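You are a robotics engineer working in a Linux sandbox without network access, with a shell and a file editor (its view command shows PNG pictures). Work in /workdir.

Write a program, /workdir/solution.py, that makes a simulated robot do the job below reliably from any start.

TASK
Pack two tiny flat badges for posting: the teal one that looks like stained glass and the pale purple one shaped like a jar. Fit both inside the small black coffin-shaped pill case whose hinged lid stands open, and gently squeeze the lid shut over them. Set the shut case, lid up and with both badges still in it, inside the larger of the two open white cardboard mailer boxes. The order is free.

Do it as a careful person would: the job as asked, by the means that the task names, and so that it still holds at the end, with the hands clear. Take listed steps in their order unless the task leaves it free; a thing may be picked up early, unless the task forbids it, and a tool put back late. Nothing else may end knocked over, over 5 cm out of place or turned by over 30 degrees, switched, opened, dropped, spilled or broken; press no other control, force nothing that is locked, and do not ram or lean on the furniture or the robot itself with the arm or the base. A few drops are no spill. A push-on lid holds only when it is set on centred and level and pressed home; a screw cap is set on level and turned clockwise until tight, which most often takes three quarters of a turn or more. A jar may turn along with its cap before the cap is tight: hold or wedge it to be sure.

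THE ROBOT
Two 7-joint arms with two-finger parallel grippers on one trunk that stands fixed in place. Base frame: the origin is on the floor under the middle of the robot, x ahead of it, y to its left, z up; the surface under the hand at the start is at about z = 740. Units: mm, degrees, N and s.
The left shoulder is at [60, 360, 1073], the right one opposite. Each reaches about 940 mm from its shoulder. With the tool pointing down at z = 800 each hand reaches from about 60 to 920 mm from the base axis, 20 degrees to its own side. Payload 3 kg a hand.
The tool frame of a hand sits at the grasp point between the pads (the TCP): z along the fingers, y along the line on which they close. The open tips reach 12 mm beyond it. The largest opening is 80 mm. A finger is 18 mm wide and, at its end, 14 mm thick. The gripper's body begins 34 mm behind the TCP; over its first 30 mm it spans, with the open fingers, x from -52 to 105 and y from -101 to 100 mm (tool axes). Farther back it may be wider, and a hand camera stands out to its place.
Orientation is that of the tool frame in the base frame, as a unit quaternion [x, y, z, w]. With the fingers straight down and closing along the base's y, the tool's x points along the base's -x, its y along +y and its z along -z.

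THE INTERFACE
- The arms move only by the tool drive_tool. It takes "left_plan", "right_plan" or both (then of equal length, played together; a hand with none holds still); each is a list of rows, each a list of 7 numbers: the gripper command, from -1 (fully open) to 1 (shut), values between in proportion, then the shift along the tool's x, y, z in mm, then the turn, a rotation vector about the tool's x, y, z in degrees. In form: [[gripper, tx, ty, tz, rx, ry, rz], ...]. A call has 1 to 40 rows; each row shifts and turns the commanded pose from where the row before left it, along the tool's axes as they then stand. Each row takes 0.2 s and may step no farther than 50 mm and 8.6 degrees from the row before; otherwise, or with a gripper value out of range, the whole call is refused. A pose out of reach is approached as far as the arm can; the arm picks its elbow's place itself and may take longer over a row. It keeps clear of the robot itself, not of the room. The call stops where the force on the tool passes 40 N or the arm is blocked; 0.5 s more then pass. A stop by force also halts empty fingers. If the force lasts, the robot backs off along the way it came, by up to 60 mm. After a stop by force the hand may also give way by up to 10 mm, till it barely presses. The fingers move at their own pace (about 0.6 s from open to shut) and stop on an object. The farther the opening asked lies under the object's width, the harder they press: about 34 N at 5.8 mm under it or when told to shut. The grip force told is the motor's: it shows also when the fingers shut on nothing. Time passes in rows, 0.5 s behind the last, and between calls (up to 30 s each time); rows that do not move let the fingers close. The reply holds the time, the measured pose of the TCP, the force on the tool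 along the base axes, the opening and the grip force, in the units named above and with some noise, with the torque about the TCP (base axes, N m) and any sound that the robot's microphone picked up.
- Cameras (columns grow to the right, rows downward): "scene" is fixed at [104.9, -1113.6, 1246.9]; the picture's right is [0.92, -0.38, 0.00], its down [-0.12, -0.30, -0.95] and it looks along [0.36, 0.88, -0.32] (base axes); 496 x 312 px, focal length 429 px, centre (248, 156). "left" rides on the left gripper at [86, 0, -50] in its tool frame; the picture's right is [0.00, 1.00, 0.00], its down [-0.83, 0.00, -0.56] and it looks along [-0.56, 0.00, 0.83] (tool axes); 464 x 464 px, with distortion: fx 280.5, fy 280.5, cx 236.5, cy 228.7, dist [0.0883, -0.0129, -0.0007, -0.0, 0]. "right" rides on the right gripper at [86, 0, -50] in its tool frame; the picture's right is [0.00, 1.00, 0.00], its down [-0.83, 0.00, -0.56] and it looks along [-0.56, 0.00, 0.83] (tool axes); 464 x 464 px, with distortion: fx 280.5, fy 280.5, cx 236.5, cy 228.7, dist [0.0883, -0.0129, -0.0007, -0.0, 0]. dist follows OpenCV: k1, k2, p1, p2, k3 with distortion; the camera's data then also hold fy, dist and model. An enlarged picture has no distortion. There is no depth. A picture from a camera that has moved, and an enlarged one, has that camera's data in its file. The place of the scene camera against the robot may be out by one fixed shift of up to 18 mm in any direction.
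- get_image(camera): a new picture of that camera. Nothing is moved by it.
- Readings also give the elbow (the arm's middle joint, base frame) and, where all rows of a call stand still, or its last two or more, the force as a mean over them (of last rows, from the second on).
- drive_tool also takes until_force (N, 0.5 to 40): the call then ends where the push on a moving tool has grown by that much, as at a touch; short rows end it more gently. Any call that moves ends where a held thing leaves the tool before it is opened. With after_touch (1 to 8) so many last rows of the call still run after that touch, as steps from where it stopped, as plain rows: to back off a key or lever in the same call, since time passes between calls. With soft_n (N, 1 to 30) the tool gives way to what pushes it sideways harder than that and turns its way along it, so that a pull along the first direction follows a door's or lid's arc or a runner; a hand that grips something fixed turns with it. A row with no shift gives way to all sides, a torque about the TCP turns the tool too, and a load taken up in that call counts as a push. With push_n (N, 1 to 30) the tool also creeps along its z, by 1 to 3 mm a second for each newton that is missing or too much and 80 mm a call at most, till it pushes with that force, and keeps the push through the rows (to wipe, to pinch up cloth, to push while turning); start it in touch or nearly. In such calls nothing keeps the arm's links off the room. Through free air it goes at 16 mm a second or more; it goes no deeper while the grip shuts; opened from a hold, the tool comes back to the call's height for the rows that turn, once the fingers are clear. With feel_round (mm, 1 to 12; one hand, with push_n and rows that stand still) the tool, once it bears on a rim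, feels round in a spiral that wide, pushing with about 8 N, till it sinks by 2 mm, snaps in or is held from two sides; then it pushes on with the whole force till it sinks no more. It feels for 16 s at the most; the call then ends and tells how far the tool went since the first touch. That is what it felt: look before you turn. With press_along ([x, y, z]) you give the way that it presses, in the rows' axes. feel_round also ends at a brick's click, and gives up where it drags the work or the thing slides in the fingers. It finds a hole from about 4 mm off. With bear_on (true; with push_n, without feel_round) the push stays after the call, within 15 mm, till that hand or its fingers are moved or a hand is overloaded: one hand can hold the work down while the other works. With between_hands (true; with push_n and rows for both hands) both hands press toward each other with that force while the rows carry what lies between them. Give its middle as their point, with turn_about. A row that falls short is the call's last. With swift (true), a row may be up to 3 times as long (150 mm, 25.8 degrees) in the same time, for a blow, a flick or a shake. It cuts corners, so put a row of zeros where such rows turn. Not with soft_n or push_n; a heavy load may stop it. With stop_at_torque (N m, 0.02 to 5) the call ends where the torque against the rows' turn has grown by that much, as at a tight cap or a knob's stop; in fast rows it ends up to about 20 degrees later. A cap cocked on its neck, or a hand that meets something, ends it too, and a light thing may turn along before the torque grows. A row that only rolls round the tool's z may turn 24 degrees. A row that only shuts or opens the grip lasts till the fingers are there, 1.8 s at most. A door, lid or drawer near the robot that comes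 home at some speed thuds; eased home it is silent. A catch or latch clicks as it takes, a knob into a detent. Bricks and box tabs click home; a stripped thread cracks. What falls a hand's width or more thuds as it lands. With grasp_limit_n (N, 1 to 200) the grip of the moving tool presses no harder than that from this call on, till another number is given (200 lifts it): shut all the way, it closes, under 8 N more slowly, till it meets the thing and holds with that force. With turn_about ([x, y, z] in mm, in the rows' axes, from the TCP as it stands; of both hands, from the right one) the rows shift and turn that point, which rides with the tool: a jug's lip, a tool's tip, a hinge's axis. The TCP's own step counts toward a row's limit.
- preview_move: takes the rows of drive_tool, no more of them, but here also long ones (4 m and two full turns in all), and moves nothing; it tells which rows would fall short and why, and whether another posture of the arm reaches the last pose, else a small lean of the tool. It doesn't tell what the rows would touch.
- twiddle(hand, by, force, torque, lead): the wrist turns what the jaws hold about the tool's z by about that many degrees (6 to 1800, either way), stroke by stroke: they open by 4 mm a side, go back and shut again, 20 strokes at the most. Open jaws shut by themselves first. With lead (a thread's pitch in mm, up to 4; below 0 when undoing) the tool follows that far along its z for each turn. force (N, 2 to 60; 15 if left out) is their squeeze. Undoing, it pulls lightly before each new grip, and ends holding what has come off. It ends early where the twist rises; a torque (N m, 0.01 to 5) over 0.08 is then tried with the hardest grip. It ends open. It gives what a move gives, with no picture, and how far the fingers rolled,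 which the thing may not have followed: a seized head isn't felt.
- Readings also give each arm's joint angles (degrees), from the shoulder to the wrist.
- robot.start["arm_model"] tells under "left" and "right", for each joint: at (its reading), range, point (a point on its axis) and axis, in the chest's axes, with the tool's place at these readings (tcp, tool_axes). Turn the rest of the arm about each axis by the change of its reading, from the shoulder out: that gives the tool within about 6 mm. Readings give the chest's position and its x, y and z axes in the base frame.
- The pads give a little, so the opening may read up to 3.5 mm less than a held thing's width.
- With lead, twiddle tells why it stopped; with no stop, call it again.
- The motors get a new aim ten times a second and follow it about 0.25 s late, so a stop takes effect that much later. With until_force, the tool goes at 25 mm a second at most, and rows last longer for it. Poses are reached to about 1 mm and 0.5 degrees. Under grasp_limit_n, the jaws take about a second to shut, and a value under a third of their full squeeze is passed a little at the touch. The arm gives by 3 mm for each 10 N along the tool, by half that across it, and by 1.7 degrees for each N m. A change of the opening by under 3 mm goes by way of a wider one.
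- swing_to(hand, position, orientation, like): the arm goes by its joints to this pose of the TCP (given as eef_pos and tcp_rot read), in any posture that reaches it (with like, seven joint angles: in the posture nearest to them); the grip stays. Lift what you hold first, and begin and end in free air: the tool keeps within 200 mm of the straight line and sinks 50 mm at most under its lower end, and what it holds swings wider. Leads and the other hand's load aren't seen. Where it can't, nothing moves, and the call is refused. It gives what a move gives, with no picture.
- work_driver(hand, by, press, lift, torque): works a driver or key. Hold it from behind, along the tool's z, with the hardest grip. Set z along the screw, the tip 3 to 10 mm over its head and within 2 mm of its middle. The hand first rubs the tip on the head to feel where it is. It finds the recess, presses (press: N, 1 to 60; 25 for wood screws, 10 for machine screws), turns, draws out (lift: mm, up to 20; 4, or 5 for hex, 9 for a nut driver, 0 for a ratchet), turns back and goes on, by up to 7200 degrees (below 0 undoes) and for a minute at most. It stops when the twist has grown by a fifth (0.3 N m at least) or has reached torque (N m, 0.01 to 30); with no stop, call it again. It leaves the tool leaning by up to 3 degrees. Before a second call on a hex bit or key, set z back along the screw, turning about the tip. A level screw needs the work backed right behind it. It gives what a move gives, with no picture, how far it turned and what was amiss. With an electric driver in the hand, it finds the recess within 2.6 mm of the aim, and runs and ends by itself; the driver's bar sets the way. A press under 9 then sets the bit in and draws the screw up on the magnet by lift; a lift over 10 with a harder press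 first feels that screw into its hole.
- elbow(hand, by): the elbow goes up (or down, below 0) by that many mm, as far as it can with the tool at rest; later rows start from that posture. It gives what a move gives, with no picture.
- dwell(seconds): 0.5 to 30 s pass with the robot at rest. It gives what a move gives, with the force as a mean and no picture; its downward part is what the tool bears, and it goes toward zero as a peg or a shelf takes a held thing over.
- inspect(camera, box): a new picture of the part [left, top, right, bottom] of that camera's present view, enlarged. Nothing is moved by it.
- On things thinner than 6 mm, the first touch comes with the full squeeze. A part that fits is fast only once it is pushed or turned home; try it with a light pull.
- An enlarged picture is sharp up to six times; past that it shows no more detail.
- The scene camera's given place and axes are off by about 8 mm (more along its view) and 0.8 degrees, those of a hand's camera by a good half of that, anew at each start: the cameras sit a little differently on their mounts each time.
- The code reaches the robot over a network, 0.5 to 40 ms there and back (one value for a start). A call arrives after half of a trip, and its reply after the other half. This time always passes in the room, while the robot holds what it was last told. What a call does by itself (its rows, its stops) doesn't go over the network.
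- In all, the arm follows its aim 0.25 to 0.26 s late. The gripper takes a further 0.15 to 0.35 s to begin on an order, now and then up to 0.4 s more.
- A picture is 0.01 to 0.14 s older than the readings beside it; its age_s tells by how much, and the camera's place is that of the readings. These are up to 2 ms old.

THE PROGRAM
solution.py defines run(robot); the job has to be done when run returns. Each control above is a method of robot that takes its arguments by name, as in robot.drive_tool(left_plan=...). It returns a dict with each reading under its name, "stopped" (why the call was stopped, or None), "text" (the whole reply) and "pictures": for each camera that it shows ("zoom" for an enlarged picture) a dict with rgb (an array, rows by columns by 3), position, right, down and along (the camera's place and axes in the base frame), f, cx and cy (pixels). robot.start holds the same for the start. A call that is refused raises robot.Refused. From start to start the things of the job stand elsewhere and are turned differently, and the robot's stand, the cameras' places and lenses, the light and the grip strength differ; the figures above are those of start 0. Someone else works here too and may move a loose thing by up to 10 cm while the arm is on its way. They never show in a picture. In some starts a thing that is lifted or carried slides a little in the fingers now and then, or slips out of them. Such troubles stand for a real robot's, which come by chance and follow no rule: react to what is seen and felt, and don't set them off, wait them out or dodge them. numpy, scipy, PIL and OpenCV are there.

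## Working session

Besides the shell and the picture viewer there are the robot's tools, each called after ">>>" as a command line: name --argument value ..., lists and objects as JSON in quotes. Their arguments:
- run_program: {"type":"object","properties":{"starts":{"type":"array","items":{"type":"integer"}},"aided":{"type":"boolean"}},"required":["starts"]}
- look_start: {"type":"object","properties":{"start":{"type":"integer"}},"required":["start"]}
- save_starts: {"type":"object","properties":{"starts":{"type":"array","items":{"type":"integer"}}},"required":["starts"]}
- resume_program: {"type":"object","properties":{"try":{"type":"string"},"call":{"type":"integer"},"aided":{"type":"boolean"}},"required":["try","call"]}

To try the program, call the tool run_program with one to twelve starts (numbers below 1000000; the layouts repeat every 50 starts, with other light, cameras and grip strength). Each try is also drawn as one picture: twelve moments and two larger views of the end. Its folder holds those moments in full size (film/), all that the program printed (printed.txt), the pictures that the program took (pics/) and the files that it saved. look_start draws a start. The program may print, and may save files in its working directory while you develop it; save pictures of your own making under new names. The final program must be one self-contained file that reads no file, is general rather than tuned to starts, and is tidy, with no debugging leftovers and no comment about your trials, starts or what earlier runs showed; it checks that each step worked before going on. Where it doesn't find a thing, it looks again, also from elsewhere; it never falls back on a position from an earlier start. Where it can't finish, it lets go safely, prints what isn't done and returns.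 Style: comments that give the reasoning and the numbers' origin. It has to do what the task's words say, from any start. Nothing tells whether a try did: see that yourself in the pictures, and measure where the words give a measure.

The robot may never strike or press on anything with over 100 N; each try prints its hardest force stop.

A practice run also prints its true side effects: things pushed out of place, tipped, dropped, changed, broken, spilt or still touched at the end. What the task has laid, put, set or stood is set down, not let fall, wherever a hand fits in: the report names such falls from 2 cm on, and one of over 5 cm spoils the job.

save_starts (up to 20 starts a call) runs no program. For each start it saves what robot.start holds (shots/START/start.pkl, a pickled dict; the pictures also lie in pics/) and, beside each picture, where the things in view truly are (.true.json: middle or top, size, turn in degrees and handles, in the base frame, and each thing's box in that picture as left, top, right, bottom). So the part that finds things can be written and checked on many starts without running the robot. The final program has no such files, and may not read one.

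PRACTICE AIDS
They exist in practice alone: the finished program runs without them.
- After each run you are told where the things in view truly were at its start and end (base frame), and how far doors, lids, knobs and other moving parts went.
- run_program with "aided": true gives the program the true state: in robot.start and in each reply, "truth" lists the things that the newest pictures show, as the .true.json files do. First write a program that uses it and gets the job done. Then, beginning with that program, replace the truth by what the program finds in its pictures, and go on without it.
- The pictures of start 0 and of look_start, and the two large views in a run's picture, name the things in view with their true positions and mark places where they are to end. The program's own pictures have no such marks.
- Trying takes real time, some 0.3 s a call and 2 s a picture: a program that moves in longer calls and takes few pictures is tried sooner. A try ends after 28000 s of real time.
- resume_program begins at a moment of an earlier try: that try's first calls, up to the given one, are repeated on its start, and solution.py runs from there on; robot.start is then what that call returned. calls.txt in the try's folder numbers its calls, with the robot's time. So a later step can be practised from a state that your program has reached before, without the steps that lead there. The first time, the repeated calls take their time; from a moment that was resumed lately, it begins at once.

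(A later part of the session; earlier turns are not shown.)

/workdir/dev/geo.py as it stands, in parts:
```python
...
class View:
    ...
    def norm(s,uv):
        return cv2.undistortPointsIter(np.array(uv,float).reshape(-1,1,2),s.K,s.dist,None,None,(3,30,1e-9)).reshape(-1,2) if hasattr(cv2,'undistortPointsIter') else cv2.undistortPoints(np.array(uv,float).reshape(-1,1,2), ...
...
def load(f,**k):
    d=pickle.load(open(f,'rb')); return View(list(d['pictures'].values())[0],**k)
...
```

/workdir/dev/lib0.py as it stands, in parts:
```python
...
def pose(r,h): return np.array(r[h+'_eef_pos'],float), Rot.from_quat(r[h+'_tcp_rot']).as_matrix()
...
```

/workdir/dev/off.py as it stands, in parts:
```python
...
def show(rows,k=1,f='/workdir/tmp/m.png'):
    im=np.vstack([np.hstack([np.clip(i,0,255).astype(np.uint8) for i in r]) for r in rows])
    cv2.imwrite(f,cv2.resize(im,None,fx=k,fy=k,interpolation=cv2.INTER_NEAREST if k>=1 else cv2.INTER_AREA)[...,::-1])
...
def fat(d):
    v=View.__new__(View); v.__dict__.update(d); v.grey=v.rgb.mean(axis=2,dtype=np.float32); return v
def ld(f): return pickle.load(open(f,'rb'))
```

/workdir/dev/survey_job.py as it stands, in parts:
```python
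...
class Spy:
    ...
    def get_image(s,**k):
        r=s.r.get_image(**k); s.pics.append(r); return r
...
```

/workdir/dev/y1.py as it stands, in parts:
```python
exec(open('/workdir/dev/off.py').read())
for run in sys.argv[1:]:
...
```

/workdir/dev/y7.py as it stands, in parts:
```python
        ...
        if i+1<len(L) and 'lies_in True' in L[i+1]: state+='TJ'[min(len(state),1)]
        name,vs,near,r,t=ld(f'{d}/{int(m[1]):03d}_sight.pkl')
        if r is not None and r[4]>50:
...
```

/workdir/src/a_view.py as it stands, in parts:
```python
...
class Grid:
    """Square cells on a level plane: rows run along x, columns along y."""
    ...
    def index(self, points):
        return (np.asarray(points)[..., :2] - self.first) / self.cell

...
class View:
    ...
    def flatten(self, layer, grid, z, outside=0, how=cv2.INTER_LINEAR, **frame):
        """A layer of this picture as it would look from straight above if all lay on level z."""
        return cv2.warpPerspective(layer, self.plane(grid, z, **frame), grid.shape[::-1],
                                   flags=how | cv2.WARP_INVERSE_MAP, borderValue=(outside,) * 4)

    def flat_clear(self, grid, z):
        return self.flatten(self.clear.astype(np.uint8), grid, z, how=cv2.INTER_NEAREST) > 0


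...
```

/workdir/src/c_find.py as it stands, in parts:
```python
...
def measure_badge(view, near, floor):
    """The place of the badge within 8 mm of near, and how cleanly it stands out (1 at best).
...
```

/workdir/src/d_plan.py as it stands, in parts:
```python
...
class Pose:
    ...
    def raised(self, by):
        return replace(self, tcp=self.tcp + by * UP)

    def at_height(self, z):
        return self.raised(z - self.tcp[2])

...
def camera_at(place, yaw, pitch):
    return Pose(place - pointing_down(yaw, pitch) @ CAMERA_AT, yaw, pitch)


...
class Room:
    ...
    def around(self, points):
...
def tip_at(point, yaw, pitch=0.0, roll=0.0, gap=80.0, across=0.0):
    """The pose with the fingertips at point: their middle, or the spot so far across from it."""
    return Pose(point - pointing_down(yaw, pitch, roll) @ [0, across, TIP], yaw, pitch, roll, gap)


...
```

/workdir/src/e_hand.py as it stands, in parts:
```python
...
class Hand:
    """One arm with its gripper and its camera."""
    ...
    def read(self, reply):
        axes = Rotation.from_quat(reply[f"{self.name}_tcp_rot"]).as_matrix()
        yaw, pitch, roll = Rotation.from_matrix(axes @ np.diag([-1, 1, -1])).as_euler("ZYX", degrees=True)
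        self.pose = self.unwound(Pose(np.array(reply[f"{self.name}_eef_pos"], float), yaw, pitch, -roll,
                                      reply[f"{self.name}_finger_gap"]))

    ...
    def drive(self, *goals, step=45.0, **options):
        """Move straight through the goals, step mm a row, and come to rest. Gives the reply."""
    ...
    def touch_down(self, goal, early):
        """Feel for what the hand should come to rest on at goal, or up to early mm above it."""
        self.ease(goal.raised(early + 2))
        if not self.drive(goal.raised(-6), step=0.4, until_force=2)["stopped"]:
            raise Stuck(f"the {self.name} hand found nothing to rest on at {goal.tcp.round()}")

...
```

```bash
cd /workdir && cat > dev/a1.py <<'E'
exec(open('/workdir/dev/off.py').read())
fs=sys.argv[1:]
row1,row2=[],[]
for f in fs:
    name,vs,near,r,t=ld('runs/'+f+'_sight.pkl'); v=fat(vs[0])
    row1.append(v.rgb)
    g=Grid.around(near,46.4,0.2)
    im=v.flatten(v.rgb,g,741.2)[::-1,::-1].copy()
    cl=v.flat_clear(g,741.2)[::-1,::-1]; im[~cl]//=2
    def mark(p,c):
        i=np.array(g.shape)-1-g.index(np.array(p,float)); cv2.drawMarker(im,(int(i[1]),int(i[0])),c,0,10,1)
    if t: mark(t[0],(0,255,0))
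    m,s=measure_badge(v,near,near[2]); mark(m,(255,0,0)); print(f,name,near,r,t,m,s)
    row2.append(im)
show([row1,row2],0.9)
E
python dev/a1.py 016_start85/112 016_start85/132 016_start72/084 016_start55/114
```

```text
016_start85/112 jar badge [496.47 -25.09 740.    73.79] [497.83 -25.13 740.    73.79] ([497.0, -25.0, 741.0], 90.0, 0, False) [497.83 -25.13 740.    72.13] 0.9493861
016_start85/132 jar badge [481.08  -5.11 740.    -8.94] None ([481.0, -5.0, 741.0], -177.0, 0, False) [476.63  -2.42 740.   175.56] 0.3960629
016_start72/084 teal badge [437.22  -8.35 740.    25.8 ] [347.07  35.68 740.    77.28] ([437.0, -8.0, 741.0], -162.0, 0, False) [ 437.47   -6.42  740.   -160.32] 0.59149206
016_start55/114 jar badge [380.05 -14.66 740.     5.6 ] [380.51  -9.81 740.    56.81] ([380.0, -14.0, 741.0], -157.0, 0, False) [380.51  -9.81 740.    56.81] 0.6862312
```

View /workdir/tmp/m.png

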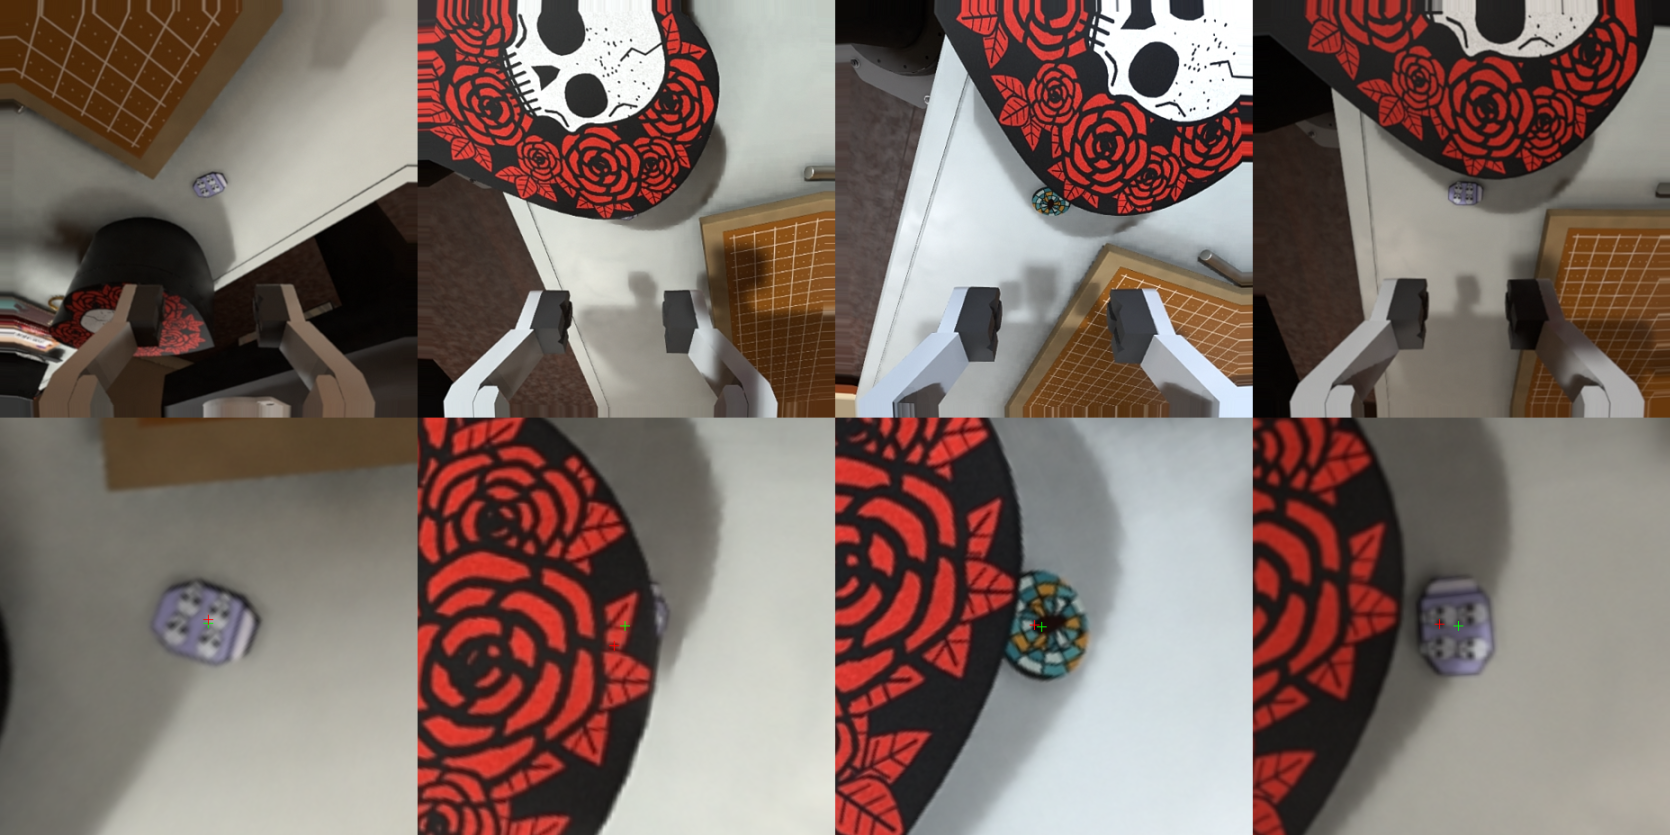

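```bash
cd /workdir && cp -r src tmp/src_ctx5 && cat src/a_view.py src/b_map.py src/c_find.py src/d_plan.py src/e_hand.py > solution.py && cat >> solution.py <<'E'

def run(robot):
    np.set_printoptions(suppress=True,precision=1)
    T={}
    def tr(r):
        for e in r.get('truth') or []: T[e['name']]=e
    tr(robot.start)
    L,R=Hand(robot,'left'),Hand(robot,'right')
    L.drive(L.rest)
    def show(n):
        tr(robot.get_image(camera='right')); tr(robot.get_image(camera='scene'))
        print(n,T[n]['centre'],T[n]['yaw'],T[n].get('tilt'))
    for n in ('skull jar badge','stained glass badge'):
        show(n)
        for off,pitch,push,d,dy in ((0,0,3,(30,0),0),(11,0,3,(-30,0),0),(0,0,3,(0,25),45),(0,6,2,(0,-25),0)):
            c=np.array(T[n]['centre'][:2]+[742.5])
            p=tip_at(c+[off*-1,0,0],0,pitch,gap=0)
            if R.pose.tcp[2]>900: R.drive(p.at_height(R.pose.tcp[2]))
            R.drive(p.raised(25))
            R.touch_down(p,early=2)
            z=R.pose.tcp.copy()
            g=replace(R.aim,tcp=R.aim.tcp+[*d,0],yaw=R.aim.yaw+dy)
            r=R.drive(g,step=5,push_n=push)
            print('  ',off,pitch,push,d,dy,z,R.pose.tcp,r['right_ft_force'],r['stopped'])
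            R.drive(R.aim.raised(70))
            show(n)
        R.drive(R.aim.at_height(1000))
E
python - <<'E'
import json,glob
for s in (0,2,4,8):
    d=json.load(open(glob.glob(f'/workdir/shots/{s}/**/*scene*.true.json',recursive=True)[0]))
    d=d if isinstance(d,list) else list(d.values())[0]
    print(s,[(e['name'],e['centre']) for e in d if 'badge' in e['name'] or 'pill case' in e['name']])
E
```

```text
Traceback (most recent call last):
  File "<stdin>", line 5, in <module>
TypeError: 'float' object is not iterable
```

```bash
cd /workdir && python - <<'E'
import json,glob
f=glob.glob(f'/workdir/shots/0/**/*scene*.true.json',recursive=True)[0]
d=json.load(open(f)); print({k:(v if not isinstance(v,list) else len(v)) for k,v in d.items()})
for s in range(40):
    T={}
    for f in glob.glob(f'/workdir/shots/{s}/**/*.true.json',recursive=True):
        for e in json.load(open(f))['things']: T[e['name']]=e
    print(s,[(n[:5],e['centre'][:2],e['yaw']) for n,e in sorted(T.items()) if 'badge' in n and 'jar' in n or 'glass badge' in n or n=='hinged pill case' or 'heart' in n])
E
```

```text
{'time_s': 0.0, 'things': 16}
0 [('hinge', [564.0, 122.0], 1.0), ('stain', [462.0, -345.0], -150.0)]
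1 [('hinge', [541.0, 58.0], 5.0), ('skull', [357.0, -74.0], 102.0), ('stain', [395.0, -326.0], -151.0)]
2 [('heart', [420.0, 31.0], -90.0), ('hinge', [636.0, 86.0], 180.0), ('skull', [439.0, -206.0], -8.0), ('stain', [413.0, -262.0], 93.0)]
3 [('hinge', [628.0, 120.0], -58.0), ('skull', [432.0, -6.0], -11.0), ('stain', [530.0, -320.0], -175.0)]
4 [('hinge', [511.0, 116.0], 8.0), ('stain', [317.0, -95.0], 165.0)]
5 [('hinge', [517.0, 89.0], -41.0), ('skull', [398.0, -30.0], -137.0), ('stain', [324.0, -185.0], -104.0)]
6 [('hinge', [554.0, 178.0], -94.0), ('skull', [392.0, -49.0], 22.0), ('stain', [341.0, 12.0], -106.0)]
7 [('hinge', [718.0, 64.0], 69.0), ('skull', [635.0, 52.0], -173.0)]
8 [('hinge', [653.0, 181.0], 39.0), ('stain', [489.0, -360.0], 33.0)]
9 [('hinge', [570.0, 124.0], -90.0), ('skull', [516.0, 102.0], 90.0)]
10 [('hinge', [602.0, 43.0], -132.0), ('skull', [448.0, -177.0], -102.0), ('stain', [436.0, -124.0], -120.0)]
11 [('heart', [370.0, 31.0], -90.0), ('hinge', [610.0, 83.0], -11.0)]
12 [('heart', [470.0, 81.0], -90.0), ('hinge', [724.0, 143.0], -139.0), ('skull', [593.0, 71.0], -41.0), ('stain', [529.0, -361.0], 5.0), ('web h', [442.0, 177.0], -90.0)]
13 [('heart', [470.0, 81.0], -90.0), ('hinge', [746.0, 106.0], -13.0), ('skull', [485.0, -127.0], -107.0), ('stain', [553.0, -365.0], 38.0)]
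14 [('heart', [470.0, 31.0], -90.0), ('hinge', [689.0, 85.0], 136.0), ('skull', [610.0, 18.0], -80.0), ('stain', [455.0, -169.0], -118.0)]
15 [('hinge', [661.0, 122.0], 130.0), ('stain', [526.0, -369.0], 151.0)]
16 [('hinge', [556.0, 71.0], 93.0), ('stain', [447.0, -323.0], 121.0)]
17 [('heart', [470.0, 81.0], -90.0), ('hinge', [720.0, 150.0], 0.0), ('skull', [427.0, -144.0], -166.0), ('stain', [522.0, -323.0], 175.0)]
18 [('hinge', [589.0, 94.0], -3.0), ('stain', [411.0, -243.0], -53.0)]
19 [('hinge', [608.0, 137.0], -158.0), ('skull', [336.0, -129.0], -55.0), ('stain', [365.0, -333.0], -154.0)]
20 [('heart', [420.0, 81.0], -90.0), ('heart', [420.0, 81.0], -90.0), ('hinge', [630.0, 86.0], 11.0), ('skull', [454.0, -123.0], 74.0), ('stain', [472.0, -408.0], 55.0), ('web h', [392.0, 177.0], -90.0)]
21 [('hinge', [545.0, 153.0], -19.0), ('skull', [383.0, -67.0], -168.0), ('stain', [389.0, -111.0], 75.0)]
22 [('hinge', [567.0, 90.0], -111.0), ('skull', [436.0, -157.0], 50.0), ('stain', [437.0, -8.0], -162.0)]
23 [('hinge', [637.0, 132.0], 80.0)]
24 [('hinge', [607.0, 124.0], 76.0), ('skull', [545.0, 75.0], -85.0), ('stain', [381.0, -220.0], 122.0)]
25 [('hinge', [607.0, 129.0], 129.0), ('stain', [465.0, -393.0], -132.0)]
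26 [('hinge', [637.0, 112.0], -176.0), ('skull', [543.0, 117.0], 2.0), ('stain', [381.0, -193.0], -141.0)]
27 [('heart', [370.0, 131.0], -90.0), ('hinge', [607.0, 193.0], -55.0), ('stain', [448.0, -360.0], -70.0)]
28 [('hinge', [566.0, 131.0], -166.0), ('skull', [432.0, -116.0], 9.0), ('stain', [416.0, -202.0], -20.0)]
29 [('hinge', [612.0, 113.0], -103.0), ('skull', [511.0, 99.0], -120.0), ('stain', [343.0, -90.0], -10.0)]
30 [('hinge', [606.0, 107.0], -125.0), ('skull', [392.0, -112.0], -38.0), ('stain', [362.0, -33.0], -19.0)]
31 [('hinge', [691.0, 169.0], -11.0), ('skull', [572.0, 133.0], -122.0), ('stain', [403.0, -271.0], -125.0)]
32 [('hinge', [553.0, 74.0], 161.0), ('skull', [407.0, -180.0], 150.0), ('stain', [410.0, -121.0], -30.0)]
33 [('heart', [470.0, 131.0], -90.0), ('heart', [470.0, 131.0], -90.0), ('hinge', [656.0, 173.0], -40.0), ('stain', [536.0, -321.0], 19.0), ('web h', [442.0, 227.0], -90.0)]
34 [('hinge', [655.0, 47.0], -6.0), ('skull', [448.0, -141.0], -106.0), ('stain', [516.0, -400.0], -59.0)]
35 [('hinge', [671.0, 107.0], -32.0), ('skull', [497.0, -25.0], 90.0), ('stain', [477.0, -280.0], -124.0)]
36 [('hinge', [675.0, 152.0], -12.0), ('skull', [437.0, -83.0], -179.0), ('stain', [508.0, 116.0], 169.0)]
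37 [('heart', [420.0, 31.0], -90.0), ('hinge', [557.0, 48.0], -96.0), ('skull', [451.0, -186.0], -121.0), ('stain', [423.0, -341.0], -18.0)]
38 [('hinge', [631.0, 147.0], -104.0), ('skull', [567.0, 88.0], 170.0), ('stain', [416.0, -120.0], -115.0)]
39 [('hinge', [657.0, 68.0], 106.0), ('skull', [562.0, 28.0], -153.0), ('stain', [542.0, -456.0], 88.0)]
```

>>> run_program --starts '[78]' --aided true

```text
start 78: the program crashed; ended at 2 s after 3 calls; force stops 0; side effects: none; picture: runs/017_start78/film.png
truly, at the start (base frame, mm): hinged pill case middle [566.0, 131.0, 748.0], turned -167.0 degrees; pill case lid middle [596.0, 139.0, 772.0], turned to 115.0 degrees (shut 0.0, open 115.0); large white mailer box top [750.0, -161.0, 762.0], turned -132.0 degrees; right dust flap of the large white mailer box middle [687.0, -227.0, 844.0], turned to 125.0 degrees (shut 0.0, open 200.0); tuck of the brown mailer box middle [845.0, -334.0, 884.0], turned to 78.0 degrees (shut 0.0, open 90.0); small coffin box lid middle [685.0, -389.0, 772.0], turned -90.0 degrees; right dust flap of the brown mailer box middle [778.0, -396.0, 810.0], turned to 96.0 degrees (shut 0.0, open 200.0); lid of the brown mailer box middle [845.0, -344.0, 834.0], turned to 104.0 degrees (shut 0.0, open 205.0); small coffin box middle [685.0, -389.0, 755.0], turned -90.0 degrees; plush bat middle [727.0, 236.0, 793.0]; lid of the large white mailer box middle [672.0, -90.0, 817.0], turned to 192.4 degrees (shut 0.0, open 205.0); sealed tube of pins middle [636.0, 267.0, 756.0], turned -65.0 degrees; large white mailer box middle [750.0, -161.0, 794.0], turned -132.0 degrees; skeleton leg middle [592.0, 336.0, 753.0], turned to 9.3 degrees (shut -45.0, open 45.0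); pen button middle [529.0, 247.0, 746.0], slid to -0.0 (shut 0.0, open 5.0); skeleton arm middle [650.0, 325.0, 753.0], turned to 0.8 degrees (shut -45.0, open 45.0)
truly, at the end (base frame, mm): hinged pill case middle [566.0, 131.0, 748.0], turned -167.0 degrees; pill case lid middle [596.0, 139.0, 772.0], turned to 115.0 degrees (shut 0.0, open 115.0); large white mailer box top [750.0, -161.0, 762.0], turned -132.0 degrees; right dust flap of the large white mailer box middle [687.0, -227.0, 844.0], turned to 125.0 degrees (shut 0.0, open 200.0); tuck of the brown mailer box middle [845.0, -334.0, 884.0], turned to 78.0 degrees (shut 0.0, open 90.0); small coffin box lid middle [685.0, -389.0, 772.0], turned -90.0 degrees; right dust flap of the brown mailer box middle [778.0, -396.0, 810.0], turned to 96.0 degrees (shut 0.0, open 200.0); lid of the brown mailer box middle [845.0, -344.0, 834.0], turned to 104.0 degrees (shut 0.0, open 205.0); coffin box lid middle [459.0, 398.0, 782.0], turned -90.0 degrees; small coffin box middle [685.0, -389.0, 755.0], turned -90.0 degrees; lid of the large white mailer box middle [672.0, -90.0, 817.0], turned to 192.4 degrees (shut 0.0, open 205.0); large white mailer box middle [750.0, -161.0, 794.0], turned -132.0 degrees; printed zip pouch middle [455.0, 556.0, 756.0], its own corners [[398.0, 641.0, 753.0], [370.0, 480.0, 754.0], [548.0, 451.0, 759.0], [557.0, 683.0, 757.0]], 97% lying open; coffin box middle [459.0, 398.0, 759.0], turned -90.0 degrees; left dust flap of the large white mailer box middle [804.0, -99.0, 848.0], turned to 96.0 degrees (shut 0.0, open 200.0); power key of the postal scale middle [664.0, -495.0, 759.0], slid to -0.0 (shut 0.0, open 2.0)
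truly, parts that move: pill case lid turns from 0 (shut) to 115 (open) degrees: 115 at the start, 115 to 115 on the way, 115 at the end; right dust flap of the large white mailer box turns from 0 (shut) to 200 (open) degrees: 125 at the start, 125 to 125 on the way, 125 at the end; tuck of the brown mailer box turns from 0 (shut) to 90 (open) degrees: 78 at the start, 78 to 78 on the way, 78 at the end; right dust flap of the brown mailer box turns from 0 (shut) to 200 (open) degrees: 96 at the start, 96 to 96 on the way, 96 at the end; lid of the brown mailer box turns from 0 (shut) to 205 (open) degrees: 104 at the start, 104 to 104 on the way, 104 at the end; lid of the large white mailer box turns from 0 (shut) to 205 (open) degrees: 192.4 at the start, 192.4 to 192.4 on the way, 192.4 at the end; skeleton leg turns from -45 (shut) to 45 (open) degrees: 9.3 at the start, 9.3 to 9.3 on the way, 9.3 at the end; pen button slides from 0 (shut) to 5 (open) mm: -0 at the start, -0 to -0 on the way, -0 at the end
Traceback (most recent call last):
  File "solution.py", line 1216, in run
    show(n)
    ~~~~^^^
  File "solution.py", line 1214, in show
    print(n,T[n]['centre'],T[n]['yaw'],T[n].get('tilt'))
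            ~^^^
KeyError: 'skull jar badge'
```

```bash
cd /workdir && sed -i 's/^    L.drive(L.rest)$/    L.drive(L.rest); R.drive(camera_at(np.array([350.,-160,1050]),0,20))/' solution.py && tail -32 solution.py | head -12
```

```text
        if self.mount is None:
            self.mount = calibrate(views)
        if self.mount is None:
            raise Stuck(f"the {self.name} camera's pictures show too little to calibrate it")
        return views

def run(robot):
    np.set_printoptions(suppress=True,precision=1)
    T={}
    def tr(r):
        for e in r.get('truth') or []: T[e['name']]=e
    tr(robot.start)
```

>>> run_program --starts '[78]' --aided true

```text
start 78: the program crashed; ended at 15 s after 9 calls; force stops 1, the hardest at 40 N; side effects: none; picture: runs/018_start78/film.png
truly, at the start (base frame, mm): hinged pill case middle [566.0, 131.0, 748.0], turned -167.0 degrees; pill case lid middle [596.0, 139.0, 772.0], turned to 115.0 degrees (shut 0.0, open 115.0); large white mailer box top [750.0, -161.0, 762.0], turned -132.0 degrees; right dust flap of the large white mailer box middle [687.0, -227.0, 844.0], turned to 125.0 degrees (shut 0.0, open 200.0); tuck of the brown mailer box middle [845.0, -334.0, 884.0], turned to 78.0 degrees (shut 0.0, open 90.0); small coffin box lid middle [685.0, -389.0, 772.0], turned -90.0 degrees; right dust flap of the brown mailer box middle [778.0, -396.0, 810.0], turned to 96.0 degrees (shut 0.0, open 200.0); lid of the brown mailer box middle [845.0, -344.0, 834.0], turned to 104.0 degrees (shut 0.0, open 205.0); small coffin box middle [685.0, -389.0, 755.0], turned -90.0 degrees; plush bat middle [727.0, 236.0, 793.0]; lid of the large white mailer box middle [672.0, -90.0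, 817.0], turned to 192.4 degrees (shut 0.0, open 205.0); sealed tube of pins middle [636.0, 267.0, 756.0], turned -65.0 degrees; large white mailer box middle [750.0, -161.0, 794.0], turned -132.0 degrees; skeleton leg middle [592.0, 336.0, 753.0], turned to 9.3 degrees (shut -45.0, open 45.0); pen button middle [529.0, 247.0, 746.0], slid to -0.0 (shut 0.0, open 5.0); skeleton arm middle [650.0, 325.0, 753.0], turned to 0.8 degrees (shut -45.0, open 45.0)
truly, at the end (base frame, mm): hinged pill case middle [566.0, 131.0, 748.0], turned -167.0 degrees; pill case lid middle [596.0, 139.0, 772.0], turned to 115.0 degrees (shut 0.0, open 115.0); steel rod middle [599.0, -2.0, 744.0], turned -90.0 degrees; heart box middle [420.0, 81.0, 761.0], turned -90.0 degrees; heart box lid middle [420.0, 81.0, 786.0], turned -90.0 degrees; tuck of the large white mailer box middle [628.0, -50.0, 806.0], turned to 86.0 degrees (shut 0.0, open 90.0); lid of the large white mailer box middle [672.0, -90.0, 817.0], turned to 192.4 degrees (shut 0.0, open 205.0); right dust flap of the large white mailer box middle [687.0, -227.0, 844.0], turned to 125.0 degrees (shut 0.0, open 200.0); gridded measuring board middle [714.0, -135.0, 752.0], turned -85.0 degrees; web heart keychain middle [392.0, 177.0, 742.0], turned -90.0 degrees; key ring middle [448.0, 190.0, 742.0], turned to -0.1 degrees (shut -80.0, open 80.0); coffin box lid middle [459.0, 398.0, 782.0], turned -90.0 degrees; large white mailer box middle [750.0, -161.0, 794.0], turned -132.0 degrees; printed zip pouch middle [455.0, 556.0, 756.0], its own corners [[398.0, 641.0, 753.0], [370.0, 480.0, 754.0], [548.0, 451.0, 759.0], [557.0, 683.0, 757.0]], 97% lying open; coffin box middle [459.0, 398.0, 759.0], turned -90.0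 degrees; bookmark middle [485.0, 223.0, 745.0], turned -90.0 degrees
truly, parts that move: pill case lid turns from 0 (shut) to 115 (open) degrees: 115 at the start, 115 to 115 on the way, 115 at the end; right dust flap of the large white mailer box turns from 0 (shut) to 200 (open) degrees: 125 at the start, 125 to 125 on the way, 125 at the end; tuck of the brown mailer box turns from 0 (shut) to 90 (open) degrees: 78 at the start, 78 to 78 on the way, 78 at the end; right dust flap of the brown mailer box turns from 0 (shut) to 200 (open) degrees: 96 at the start, 96 to 96 on the way, 96 at the end; lid of the brown mailer box turns from 0 (shut) to 205 (open) degrees: 104 at the start, 104 to 104 on the way, 104 at the end; lid of the large white mailer box turns from 0 (shut) to 205 (open) degrees: 192.4 at the start, 192.4 to 192.4 on the way, 192.4 at the end; skeleton leg turns from -45 (shut) to 45 (open) degrees: 9.3 at the start, 9.3 to 9.3 on the way, 9.3 at the end; pen button slides from 0 (shut) to 5 (open) mm: -0 at the start, -0 to -0 on the way, -0 at the end
skull jar badge [432.0, -116.0, 741.0] 9.0 0
Traceback (most recent call last):
  File "solution.py", line 1225, in run
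    r=R.drive(g,step=5,push_n=push)
  File "solution.py", line 1147, in drive
    raise Stuck(f"the {self.name} hand did not get to {last.tcp.round()}")
<run_path>.Stuck: the right hand did not get to [ 460. -116.  752.]
```

```bash
cd /workdir && cat runs/018_start78/calls.txt | cut -c1-600; ls runs/018_start78 runs/018_start78/film
```

```text
1 2.3 s drive_tool
2 4.2 s drive_tool
3 4.2 s get_image
4 4.3 s get_image
5 6.1 s drive_tool
6 7.9 s drive_tool
7 9.6 s drive_tool
8 14.0 s drive_tool
9 15.2 s drive_tool
runs/018_start78:
calls.txt
film
film.png
pics
printed.txt
solution.py

runs/018_start78/film:
00_0s.png
01_0s.png
02_4s.png
03_4s.png
04_4s.png
05_10s.png
06_10s.png
07_15s.png
08_15s.png
09_15s.png
10_15s.png
11_15s.png
```

View /workdir/runs/018_start78/film.png

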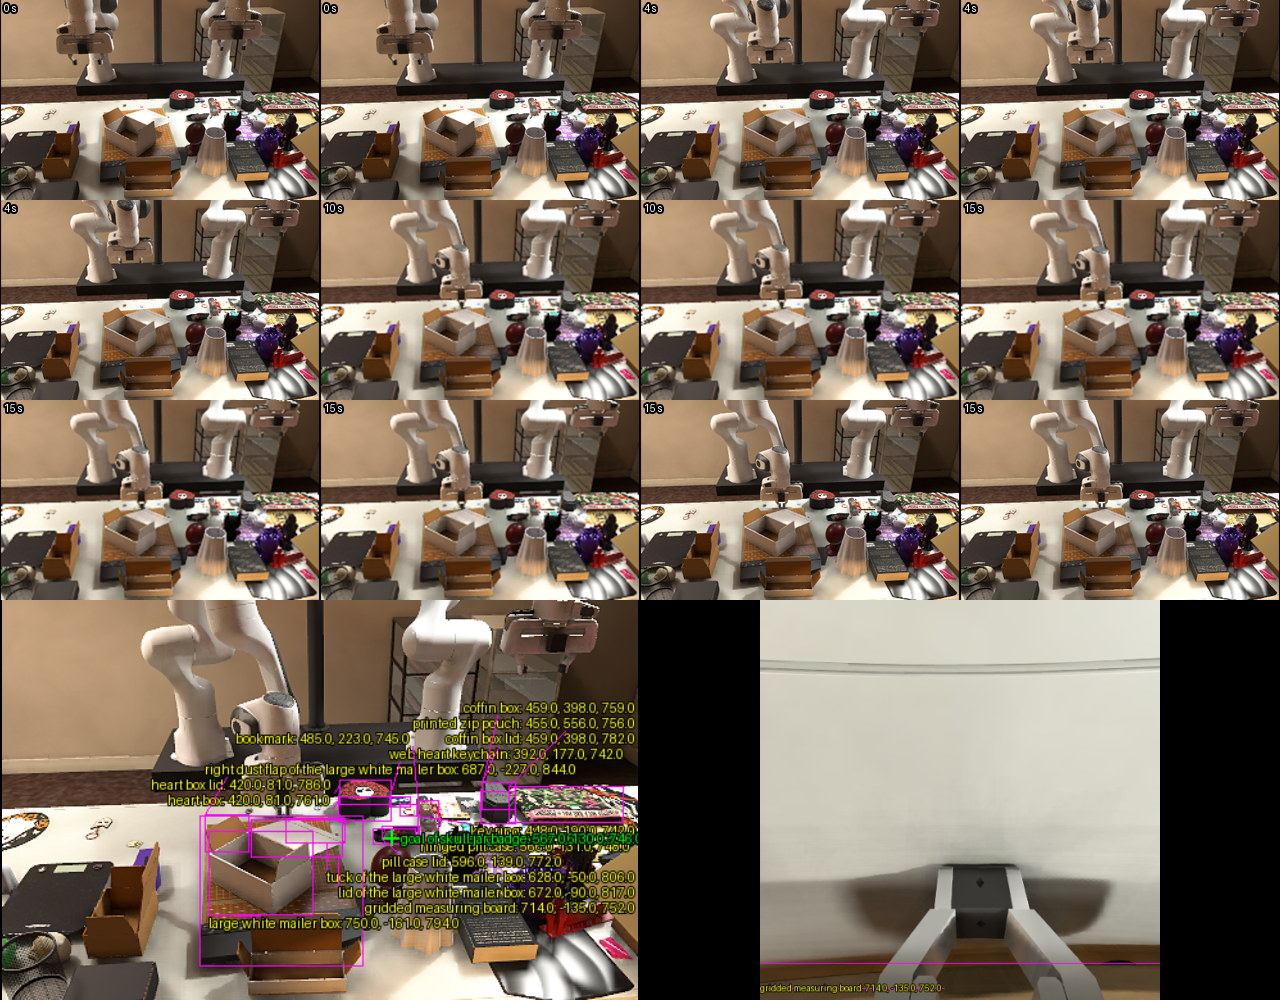

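```bash
cd /workdir && cat > solution.py <<'E'
def run(robot):
    s=robot.start
    print(list(s))
    def p(r): print(r['time_s'],r['right_eef_pos'],r['right_ft_force'],r['right_torque'],r['right_finger_gap'],r['stopped'],[(e['centre'],e['yaw']) for e in r.get('truth') or [] if 'jar' in e['name']])
    p(s); print(s['text'][:200])
    Z=[1,0,0,0,0,0,0]
    p(robot.drive_tool(right_plan=[Z]*3))
    for k in range(3):
        p(robot.drive_tool(right_plan=[[1,0,0,0.4,0,0,0],Z,Z,Z]))
    for k in range(8):
        p(robot.drive_tool(right_plan=[[1,-2,0,0,0,0,0]]*2+[Z]*2))
    p(robot.drive_tool(right_plan=[[1,0,0,-10,0,0,0]]*7))
    p(robot.get_image(camera='right'))
E
```

```text
(no output)
```

>>> resume_program --try "018_start78" --call 8 --aided true

```text
start 78: the program crashed; ended at 31 s after 14 calls; force stops 2, the hardest at 40 N; side effects: none; picture: runs/019_start78/film.png
truly, at the start (base frame, mm): hinged pill case middle [566.0, 131.0, 748.0], turned -167.0 degrees; pill case lid middle [596.0, 139.0, 772.0], turned to 115.0 degrees (shut 0.0, open 115.0); large white mailer box top [750.0, -161.0, 762.0], turned -132.0 degrees; right dust flap of the large white mailer box middle [687.0, -227.0, 844.0], turned to 125.0 degrees (shut 0.0, open 200.0); tuck of the brown mailer box middle [845.0, -334.0, 884.0], turned to 78.0 degrees (shut 0.0, open 90.0); small coffin box lid middle [685.0, -389.0, 772.0], turned -90.0 degrees; right dust flap of the brown mailer box middle [778.0, -396.0, 810.0], turned to 96.0 degrees (shut 0.0, open 200.0); lid of the brown mailer box middle [845.0, -344.0, 834.0], turned to 104.0 degrees (shut 0.0, open 205.0); small coffin box middle [685.0, -389.0, 755.0], turned -90.0 degrees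; plush bat middle [727.0, 236.0, 793.0]; lid of the large white mailer box middle [672.0, -90.0, 817.0], turned to 192.4 degrees (shut 0.0, open 205.0); sealed tube of pins middle [636.0, 267.0, 756.0], turned -65.0 degrees; large white mailer box middle [750.0, -161.0, 794.0], turned -132.0 degrees; skeleton leg middle [592.0, 336.0, 753.0], turned to 9.3 degrees (shut -45.0, open 45.0); pen button middle [529.0, 247.0, 746.0], slid to -0.0 (shut 0.0, open 5.0); skeleton arm middle [650.0, 325.0, 753.0], turned to 0.8 degrees (shut -45.0, open 45.0)
truly, at the end (base frame, mm): stained glass badge middle [416.0, -202.0, 741.0], turned -20.0 degrees; hinged pill case middle [566.0, 131.0, 748.0], turned -167.0 degrees; skull jar badge middle [413.0, -33.0, 741.0], turned 4.0 degrees; pill case lid middle [596.0, 139.0, 772.0], turned to 115.0 degrees (shut 0.0, open 115.0); tuck of the large white mailer box middle [628.0, -50.0, 806.0], turned to 86.0 degrees (shut 0.0, open 90.0); steel rod middle [599.0, -2.0, 744.0], turned -90.0 degrees; heart box lid middle [420.0, 81.0, 786.0], turned -90.0 degrees; heart box middle [420.0, 81.0, 761.0], turned -90.0 degrees; lid of the large white mailer box middle [672.0, -90.0, 817.0], turned to 192.4 degrees (shut 0.0, open 205.0); right dust flap of the large white mailer box middle [687.0, -227.0, 844.0], turned to 125.0 degrees (shut 0.0, open 200.0); gridded measuring board middle [714.0, -135.0, 752.0], turned -85.0 degrees; large white mailer box middle [750.0, -161.0, 794.0], turned -132.0 degrees; web heart keychain middle [392.0, 177.0, 742.0], turned -90.0 degrees; coffin box lid middle [459.0, 398.0, 782.0], turned -90.0 degrees; key ring middle [448.0, 190.0, 742.0], turned to -0.1 degrees (shut -80.0, open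 80.0); printed zip pouch middle [455.0, 556.0, 756.0], its own corners [[398.0, 641.0, 753.0], [370.0, 480.0, 754.0], [548.0, 451.0, 759.0], [557.0, 683.0, 757.0]], 97% lying open
truly, parts that move: pill case lid turns from 0 (shut) to 115 (open) degrees: 115 at the start, 115 to 115 on the way, 115 at the end; right dust flap of the large white mailer box turns from 0 (shut) to 200 (open) degrees: 125 at the start, 125 to 125 on the way, 125 at the end; tuck of the brown mailer box turns from 0 (shut) to 90 (open) degrees: 78 at the start, 78 to 78 on the way, 78 at the end; right dust flap of the brown mailer box turns from 0 (shut) to 200 (open) degrees: 96 at the start, 96 to 96 on the way, 96 at the end; lid of the brown mailer box turns from 0 (shut) to 205 (open) degrees: 104 at the start, 104 to 104 on the way, 104 at the end; lid of the large white mailer box turns from 0 (shut) to 205 (open) degrees: 192.4 at the start, 192.4 to 192.4 on the way, 192.4 at the end; skeleton leg turns from -45 (shut) to 45 (open) degrees: 9.3 at the start, 9.3 to 9.3 on the way, 9.3 at the end; pen button slides from 0 (shut) to 5 (open) mm: -0 at the start, -0 to -0 on the way, -0 at the end
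", 'chest position', 'chest axes', 'stopped in row 19 (right hand)', 'truth', 'pictures', 'arm_model']
14.0 [430.1, -116.3, 752.2] [0.0, 0.6, 0.2] [-0.01, 0.0, 0.0] 0.0 stopped in row 19 (right hand): the force on the tool changed by as much as was asked; the commanded pose now lies on the row's line, as far along as the tool got []
time_s: 14.0
left_eef_pos: [419.1, 480.5, 1083.4]
left_tcp_rot: [0.0, 1.0, 0.0, 0.0]
left_ft_force: [0.3, 0.5, -0.1]
left_torque: [0.02, -0.03, 0.01]
left_finger_gap: 79.9
left_grasp_force: 0.1
left_j
15.1 [430.1, -116.3, 752.2] [1.4, -0.5, -0.4] [0.0, 0.02, 0.0] 0.0 None []
16.4 [431.0, -116.3, 752.3] [-2.2, 0.2, 3.4] [-0.02, 0.04, 0.0] 0.0 None []
17.8 [431.0, -116.3, 752.3] [-1.7, 0.7, 2.5] [0.0, 0.06, 0.06] 0.0 None []
19.1 [431.0, -116.3, 752.3] [-2.1, 0.1, 3.9] [0.07, 0.06, 0.05] 0.0 None []
20.4 [434.9, -117.0, 752.3] [-2.1, 0.8, 2.8] [0.04, 0.07, -0.03] 0.0 None []
21.8 [438.3, -117.1, 752.1] [-2.7, 0.5, 5.3] [0.01, 0.1, -0.02] 0.0 None []
23.1 [442.6, -117.3, 752.2] [-1.9, 0.2, 3.5] [-0.01, 0.05, 0.03] 0.0 None []
24.3 [446.5, -117.8, 752.7] [-1.2, 0.2, 9.3] [-0.21, 0.2, -0.05] 0.6 stopped in row 4 (right hand): the force on the tool passed its limit at 40 N (the readings are from after the stop); the commanded pose is now the measured one []
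25.4 [449.6, -117.7, 752.5] [0.7, 0.2, 1.3] [-0.03, -0.03, -0.01] 0.1 stopped in row 3 (right hand): the force on the tool passed its limit at 40 N (the readings are from after the stop); the commanded pose is now the measured one []
26.8 [453.8, -117.8, 752.6] [0.0, -0.4, 1.0] [0.02, 0.0, -0.01] 0.1 None []
28.1 [457.4, -117.5, 752.8] [-0.9, -0.4, 1.1] [0.02, -0.01, 0.0] 0.1 None []
29.4 [461.9, -117.7, 752.4] [-0.3, 0.0, -0.6] [-0.02, 0.01, -0.01] 0.1 None []
31.4 [461.3, -117.4, 822.2] [0.2, 0.3, 0.4] [-0.04, 0.02, -0.01] 0.1 None []
Traceback (most recent call last):
  File "solution.py", line 13, in run
    p(robot.get_image(camera='right'))
    ~^^^^^^^^^^^^^^^^^^^^^^^^^^^^^^^^^
  File "solution.py", line 4, in p
    def p(r): print(r['time_s'],r['right_eef_pos'],r['right_ft_force'],r['right_torque'],r['right_finger_gap'],r['stopped'],[(e['centre'],e['yaw']) for e in r.get('truth') or [] if 'jar' in e['name']])
                    ~^^^^^^^^^^
KeyError: 'time_s'
```

```bash
cd /workdir && cat src/a_view.py src/b_map.py src/c_find.py src/d_plan.py src/e_hand.py > solution.py && cat >> solution.py <<'E'

def run(robot):
    np.set_printoptions(suppress=True,precision=1)
    T={}
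    def tr(r):
        for e in r.get('truth') or []: T[e['name']]=e
    R=Hand(robot,'right')
    def show(n):
        tr(robot.get_image(camera='right'))
        print(n,T[n]['centre'],T[n]['yaw'],T[n].get('tilt'))
    R.drive(camera_at(np.array([350.,-160,1000]),0,20))
    for n in ('skull jar badge','stained glass badge'):
        show(n)
        for off,pitch,push,d,dy in ((0,0,3,(0,-40),0),(11,0,3,(-20,-20),0),(0,0,3,(0,-25),45),(0,0,2,(70,0),0)):
            for k in range(2):
                c=np.array(T[n]['centre'][:2]+[742.5])
                p=tip_at(c+[off*-1,0,0],0,pitch,gap=0)
                R.drive(p.at_height(max(R.pose.tcp[2],830)))
                R.drive(p.raised(50)); show(n)
                if np.linalg.norm(c[:2]-T[n]['centre'][:2])<2: break
            R.touch_down(p,early=2)
            z=R.pose.tcp.copy()
            if z[2]>753.3:
                g=replace(R.aim,tcp=R.aim.tcp+[*d,0],yaw=R.aim.yaw+dy)
                try:
                    r=R.drive(g,step=4,push_n=push)
                    print('  ',off,pitch,push,d,dy,z,R.pose.tcp,r['right_ft_force'],r['stopped'])
                except Stuck as e: print(e,z,R.pose.tcp)
            else: print('missed',z)
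            R.drive(R.aim.raised(70))
            show(n)
        R.drive(camera_at(np.array([350.,-160,1000]),0,20))
E
```

```text
(no output)
```

>>> resume_program --try "019_start78" --call 3 --aided true

```text
start 78: the program crashed; ended at 13 s after 9 calls; force stops 0; side effects: heart box/cap is still touched; picture: runs/020_start78/film.png
truly, at the start (base frame, mm): hinged pill case middle [566.0, 131.0, 748.0], turned -167.0 degrees; pill case lid middle [596.0, 139.0, 772.0], turned to 115.0 degrees (shut 0.0, open 115.0); large white mailer box top [750.0, -161.0, 762.0], turned -132.0 degrees; right dust flap of the large white mailer box middle [687.0, -227.0, 844.0], turned to 125.0 degrees (shut 0.0, open 200.0); tuck of the brown mailer box middle [845.0, -334.0, 884.0], turned to 78.0 degrees (shut 0.0, open 90.0); small coffin box lid middle [685.0, -389.0, 772.0], turned -90.0 degrees; right dust flap of the brown mailer box middle [778.0, -396.0, 810.0], turned to 96.0 degrees (shut 0.0, open 200.0); lid of the brown mailer box middle [845.0, -344.0, 834.0], turned to 104.0 degrees (shut 0.0, open 205.0); small coffin box middle [685.0, -389.0, 755.0], turned -90.0 degrees; plush bat middle [727.0, 236.0, 793.0]; lid of the large white mailer box middle [672.0, -90.0, 817.0], turned to 192.4 degrees (shut 0.0, open 205.0); sealed tube of pins middle [636.0, 267.0, 756.0], turned -65.0 degrees; large white mailer box middle [750.0, -161.0, 794.0], turned -132.0 degrees; skeleton leg middle [592.0, 336.0, 753.0], turned to 9.3 degrees (shut -45.0, open 45.0); pen button middle [529.0, 247.0, 746.0], slid to -0.0 (shut 0.0, open 5.0); skeleton arm middle [650.0, 325.0, 753.0], turned to 0.8 degrees (shut -45.0, open 45.0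)
truly, at the end (base frame, mm): hinged pill case middle [566.0, 131.0, 748.0], turned -167.0 degrees; skull jar badge middle [413.0, -33.0, 741.0], turned 4.0 degrees; pill case lid middle [596.0, 139.0, 772.0], turned to 115.0 degrees (shut 0.0, open 115.0); heart box middle [421.0, 81.0, 761.0], turned -90.0 degrees; heart box lid middle [421.0, 81.0, 786.0], turned -90.0 degrees; steel rod middle [599.0, -2.0, 744.0], turned -90.0 degrees; tuck of the large white mailer box middle [628.0, -50.0, 806.0], turned to 86.0 degrees (shut 0.0, open 90.0); web heart keychain middle [392.0, 177.0, 742.0], turned -90.0 degrees; key ring middle [448.0, 190.0, 742.0], turned to -0.1 degrees (shut -80.0, open 80.0); lid of the large white mailer box middle [672.0, -90.0, 817.0], turned to 192.4 degrees (shut 0.0, open 205.0); bookmark middle [485.0, 223.0, 745.0], turned -90.0 degrees; coffin box lid middle [459.0, 398.0, 782.0], turned -90.0 degrees; gridded measuring board middle [714.0, -135.0, 752.0], turned -85.0 degrees; spider pen middle [456.0, 252.0, 747.0], turned -95.0 degrees; right dust flap of the large white mailer box middle [687.0, -227.0, 844.0], turned to 125.0 degrees (shut 0.0, open 200.0); pen button middle [529.0, 247.0, 746.0], slid to -0.0 (shut 0.0, open 5.0)
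truly, parts that move: pill case lid turns from 0 (shut) to 115 (open) degrees: 115 at the start, 115 to 115 on the way, 115 at the end; right dust flap of the large white mailer box turns from 0 (shut) to 200 (open) degrees: 125 at the start, 125 to 125 on the way, 125 at the end; tuck of the brown mailer box turns from 0 (shut) to 90 (open) degrees: 78 at the start, 78 to 78 on the way, 78 at the end; right dust flap of the brown mailer box turns from 0 (shut) to 200 (open) degrees: 96 at the start, 96 to 96 on the way, 96 at the end; lid of the brown mailer box turns from 0 (shut) to 205 (open) degrees: 104 at the start, 104 to 104 on the way, 104 at the end; lid of the large white mailer box turns from 0 (shut) to 205 (open) degrees: 192.4 at the start, 192.4 to 192.4 on the way, 192.4 at the end; skeleton leg turns from -45 (shut) to 45 (open) degrees: 9.3 at the start, 9.3 to 9.3 on the way, 9.3 at the end; pen button slides from 0 (shut) to 5 (open) mm: -0 at the start, -0 to -0 on the way, -0 at the end
skull jar badge [432.0, -116.0, 741.0] 9.0 0
skull jar badge [420.0, -62.0, 741.0] 4.0 0
skull jar badge [413.0, -33.0, 741.0] 4.0 0
Traceback (most recent call last):
  File "solution.py", line 1223, in run
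    R.touch_down(p,early=2)
    ~~~~~~~~~~~~^^^^^^^^^^^
  File "solution.py", line 1159, in touch_down
    self.ease(goal.raised(early + 2))
    ~~~~~~~~~^^^^^^^^^^^^^^^^^^^^^^^^
  File "solution.py", line 1155, in ease
    raise Stuck(f"the {self.name} hand met something at {self.pose.tcp.round()}")
<run_path>.Stuck: the right hand met something at [421. -63. 760.]
```

```bash
cd /workdir && sed -i 's/p=tip_at(c+\[off\*-1,0,0\],0,pitch,gap=0)/p=tip_at(c+[0,-off,0],80,pitch,gap=0)/; s/for k in range(2):/for k in range(4):/; s/((0,0,3,(0,-40),0),(11,0,3,(-20,-20),0),(0,0,3,(0,-25),45),(0,0,2,(70,0),0))/((11,0,3,(0,-40),0),(0,0,3,(-20,-20),0),(0,0,3,(0,-25),-45),(0,0,2,(70,0),0))/' solution.py && tail -22 solution.py | head -8
```

```text
    R.drive(camera_at(np.array([350.,-160,1000]),0,20))
    for n in ('skull jar badge','stained glass badge'):
        show(n)
        for off,pitch,push,d,dy in ((11,0,3,(0,-40),0),(0,0,3,(-20,-20),0),(0,0,3,(0,-25),-45),(0,0,2,(70,0),0)):
            for k in range(4):
                c=np.array(T[n]['centre'][:2]+[742.5])
                p=tip_at(c+[0,-off,0],80,pitch,gap=0)
                R.drive(p.at_height(max(R.pose.tcp[2],830)))
```

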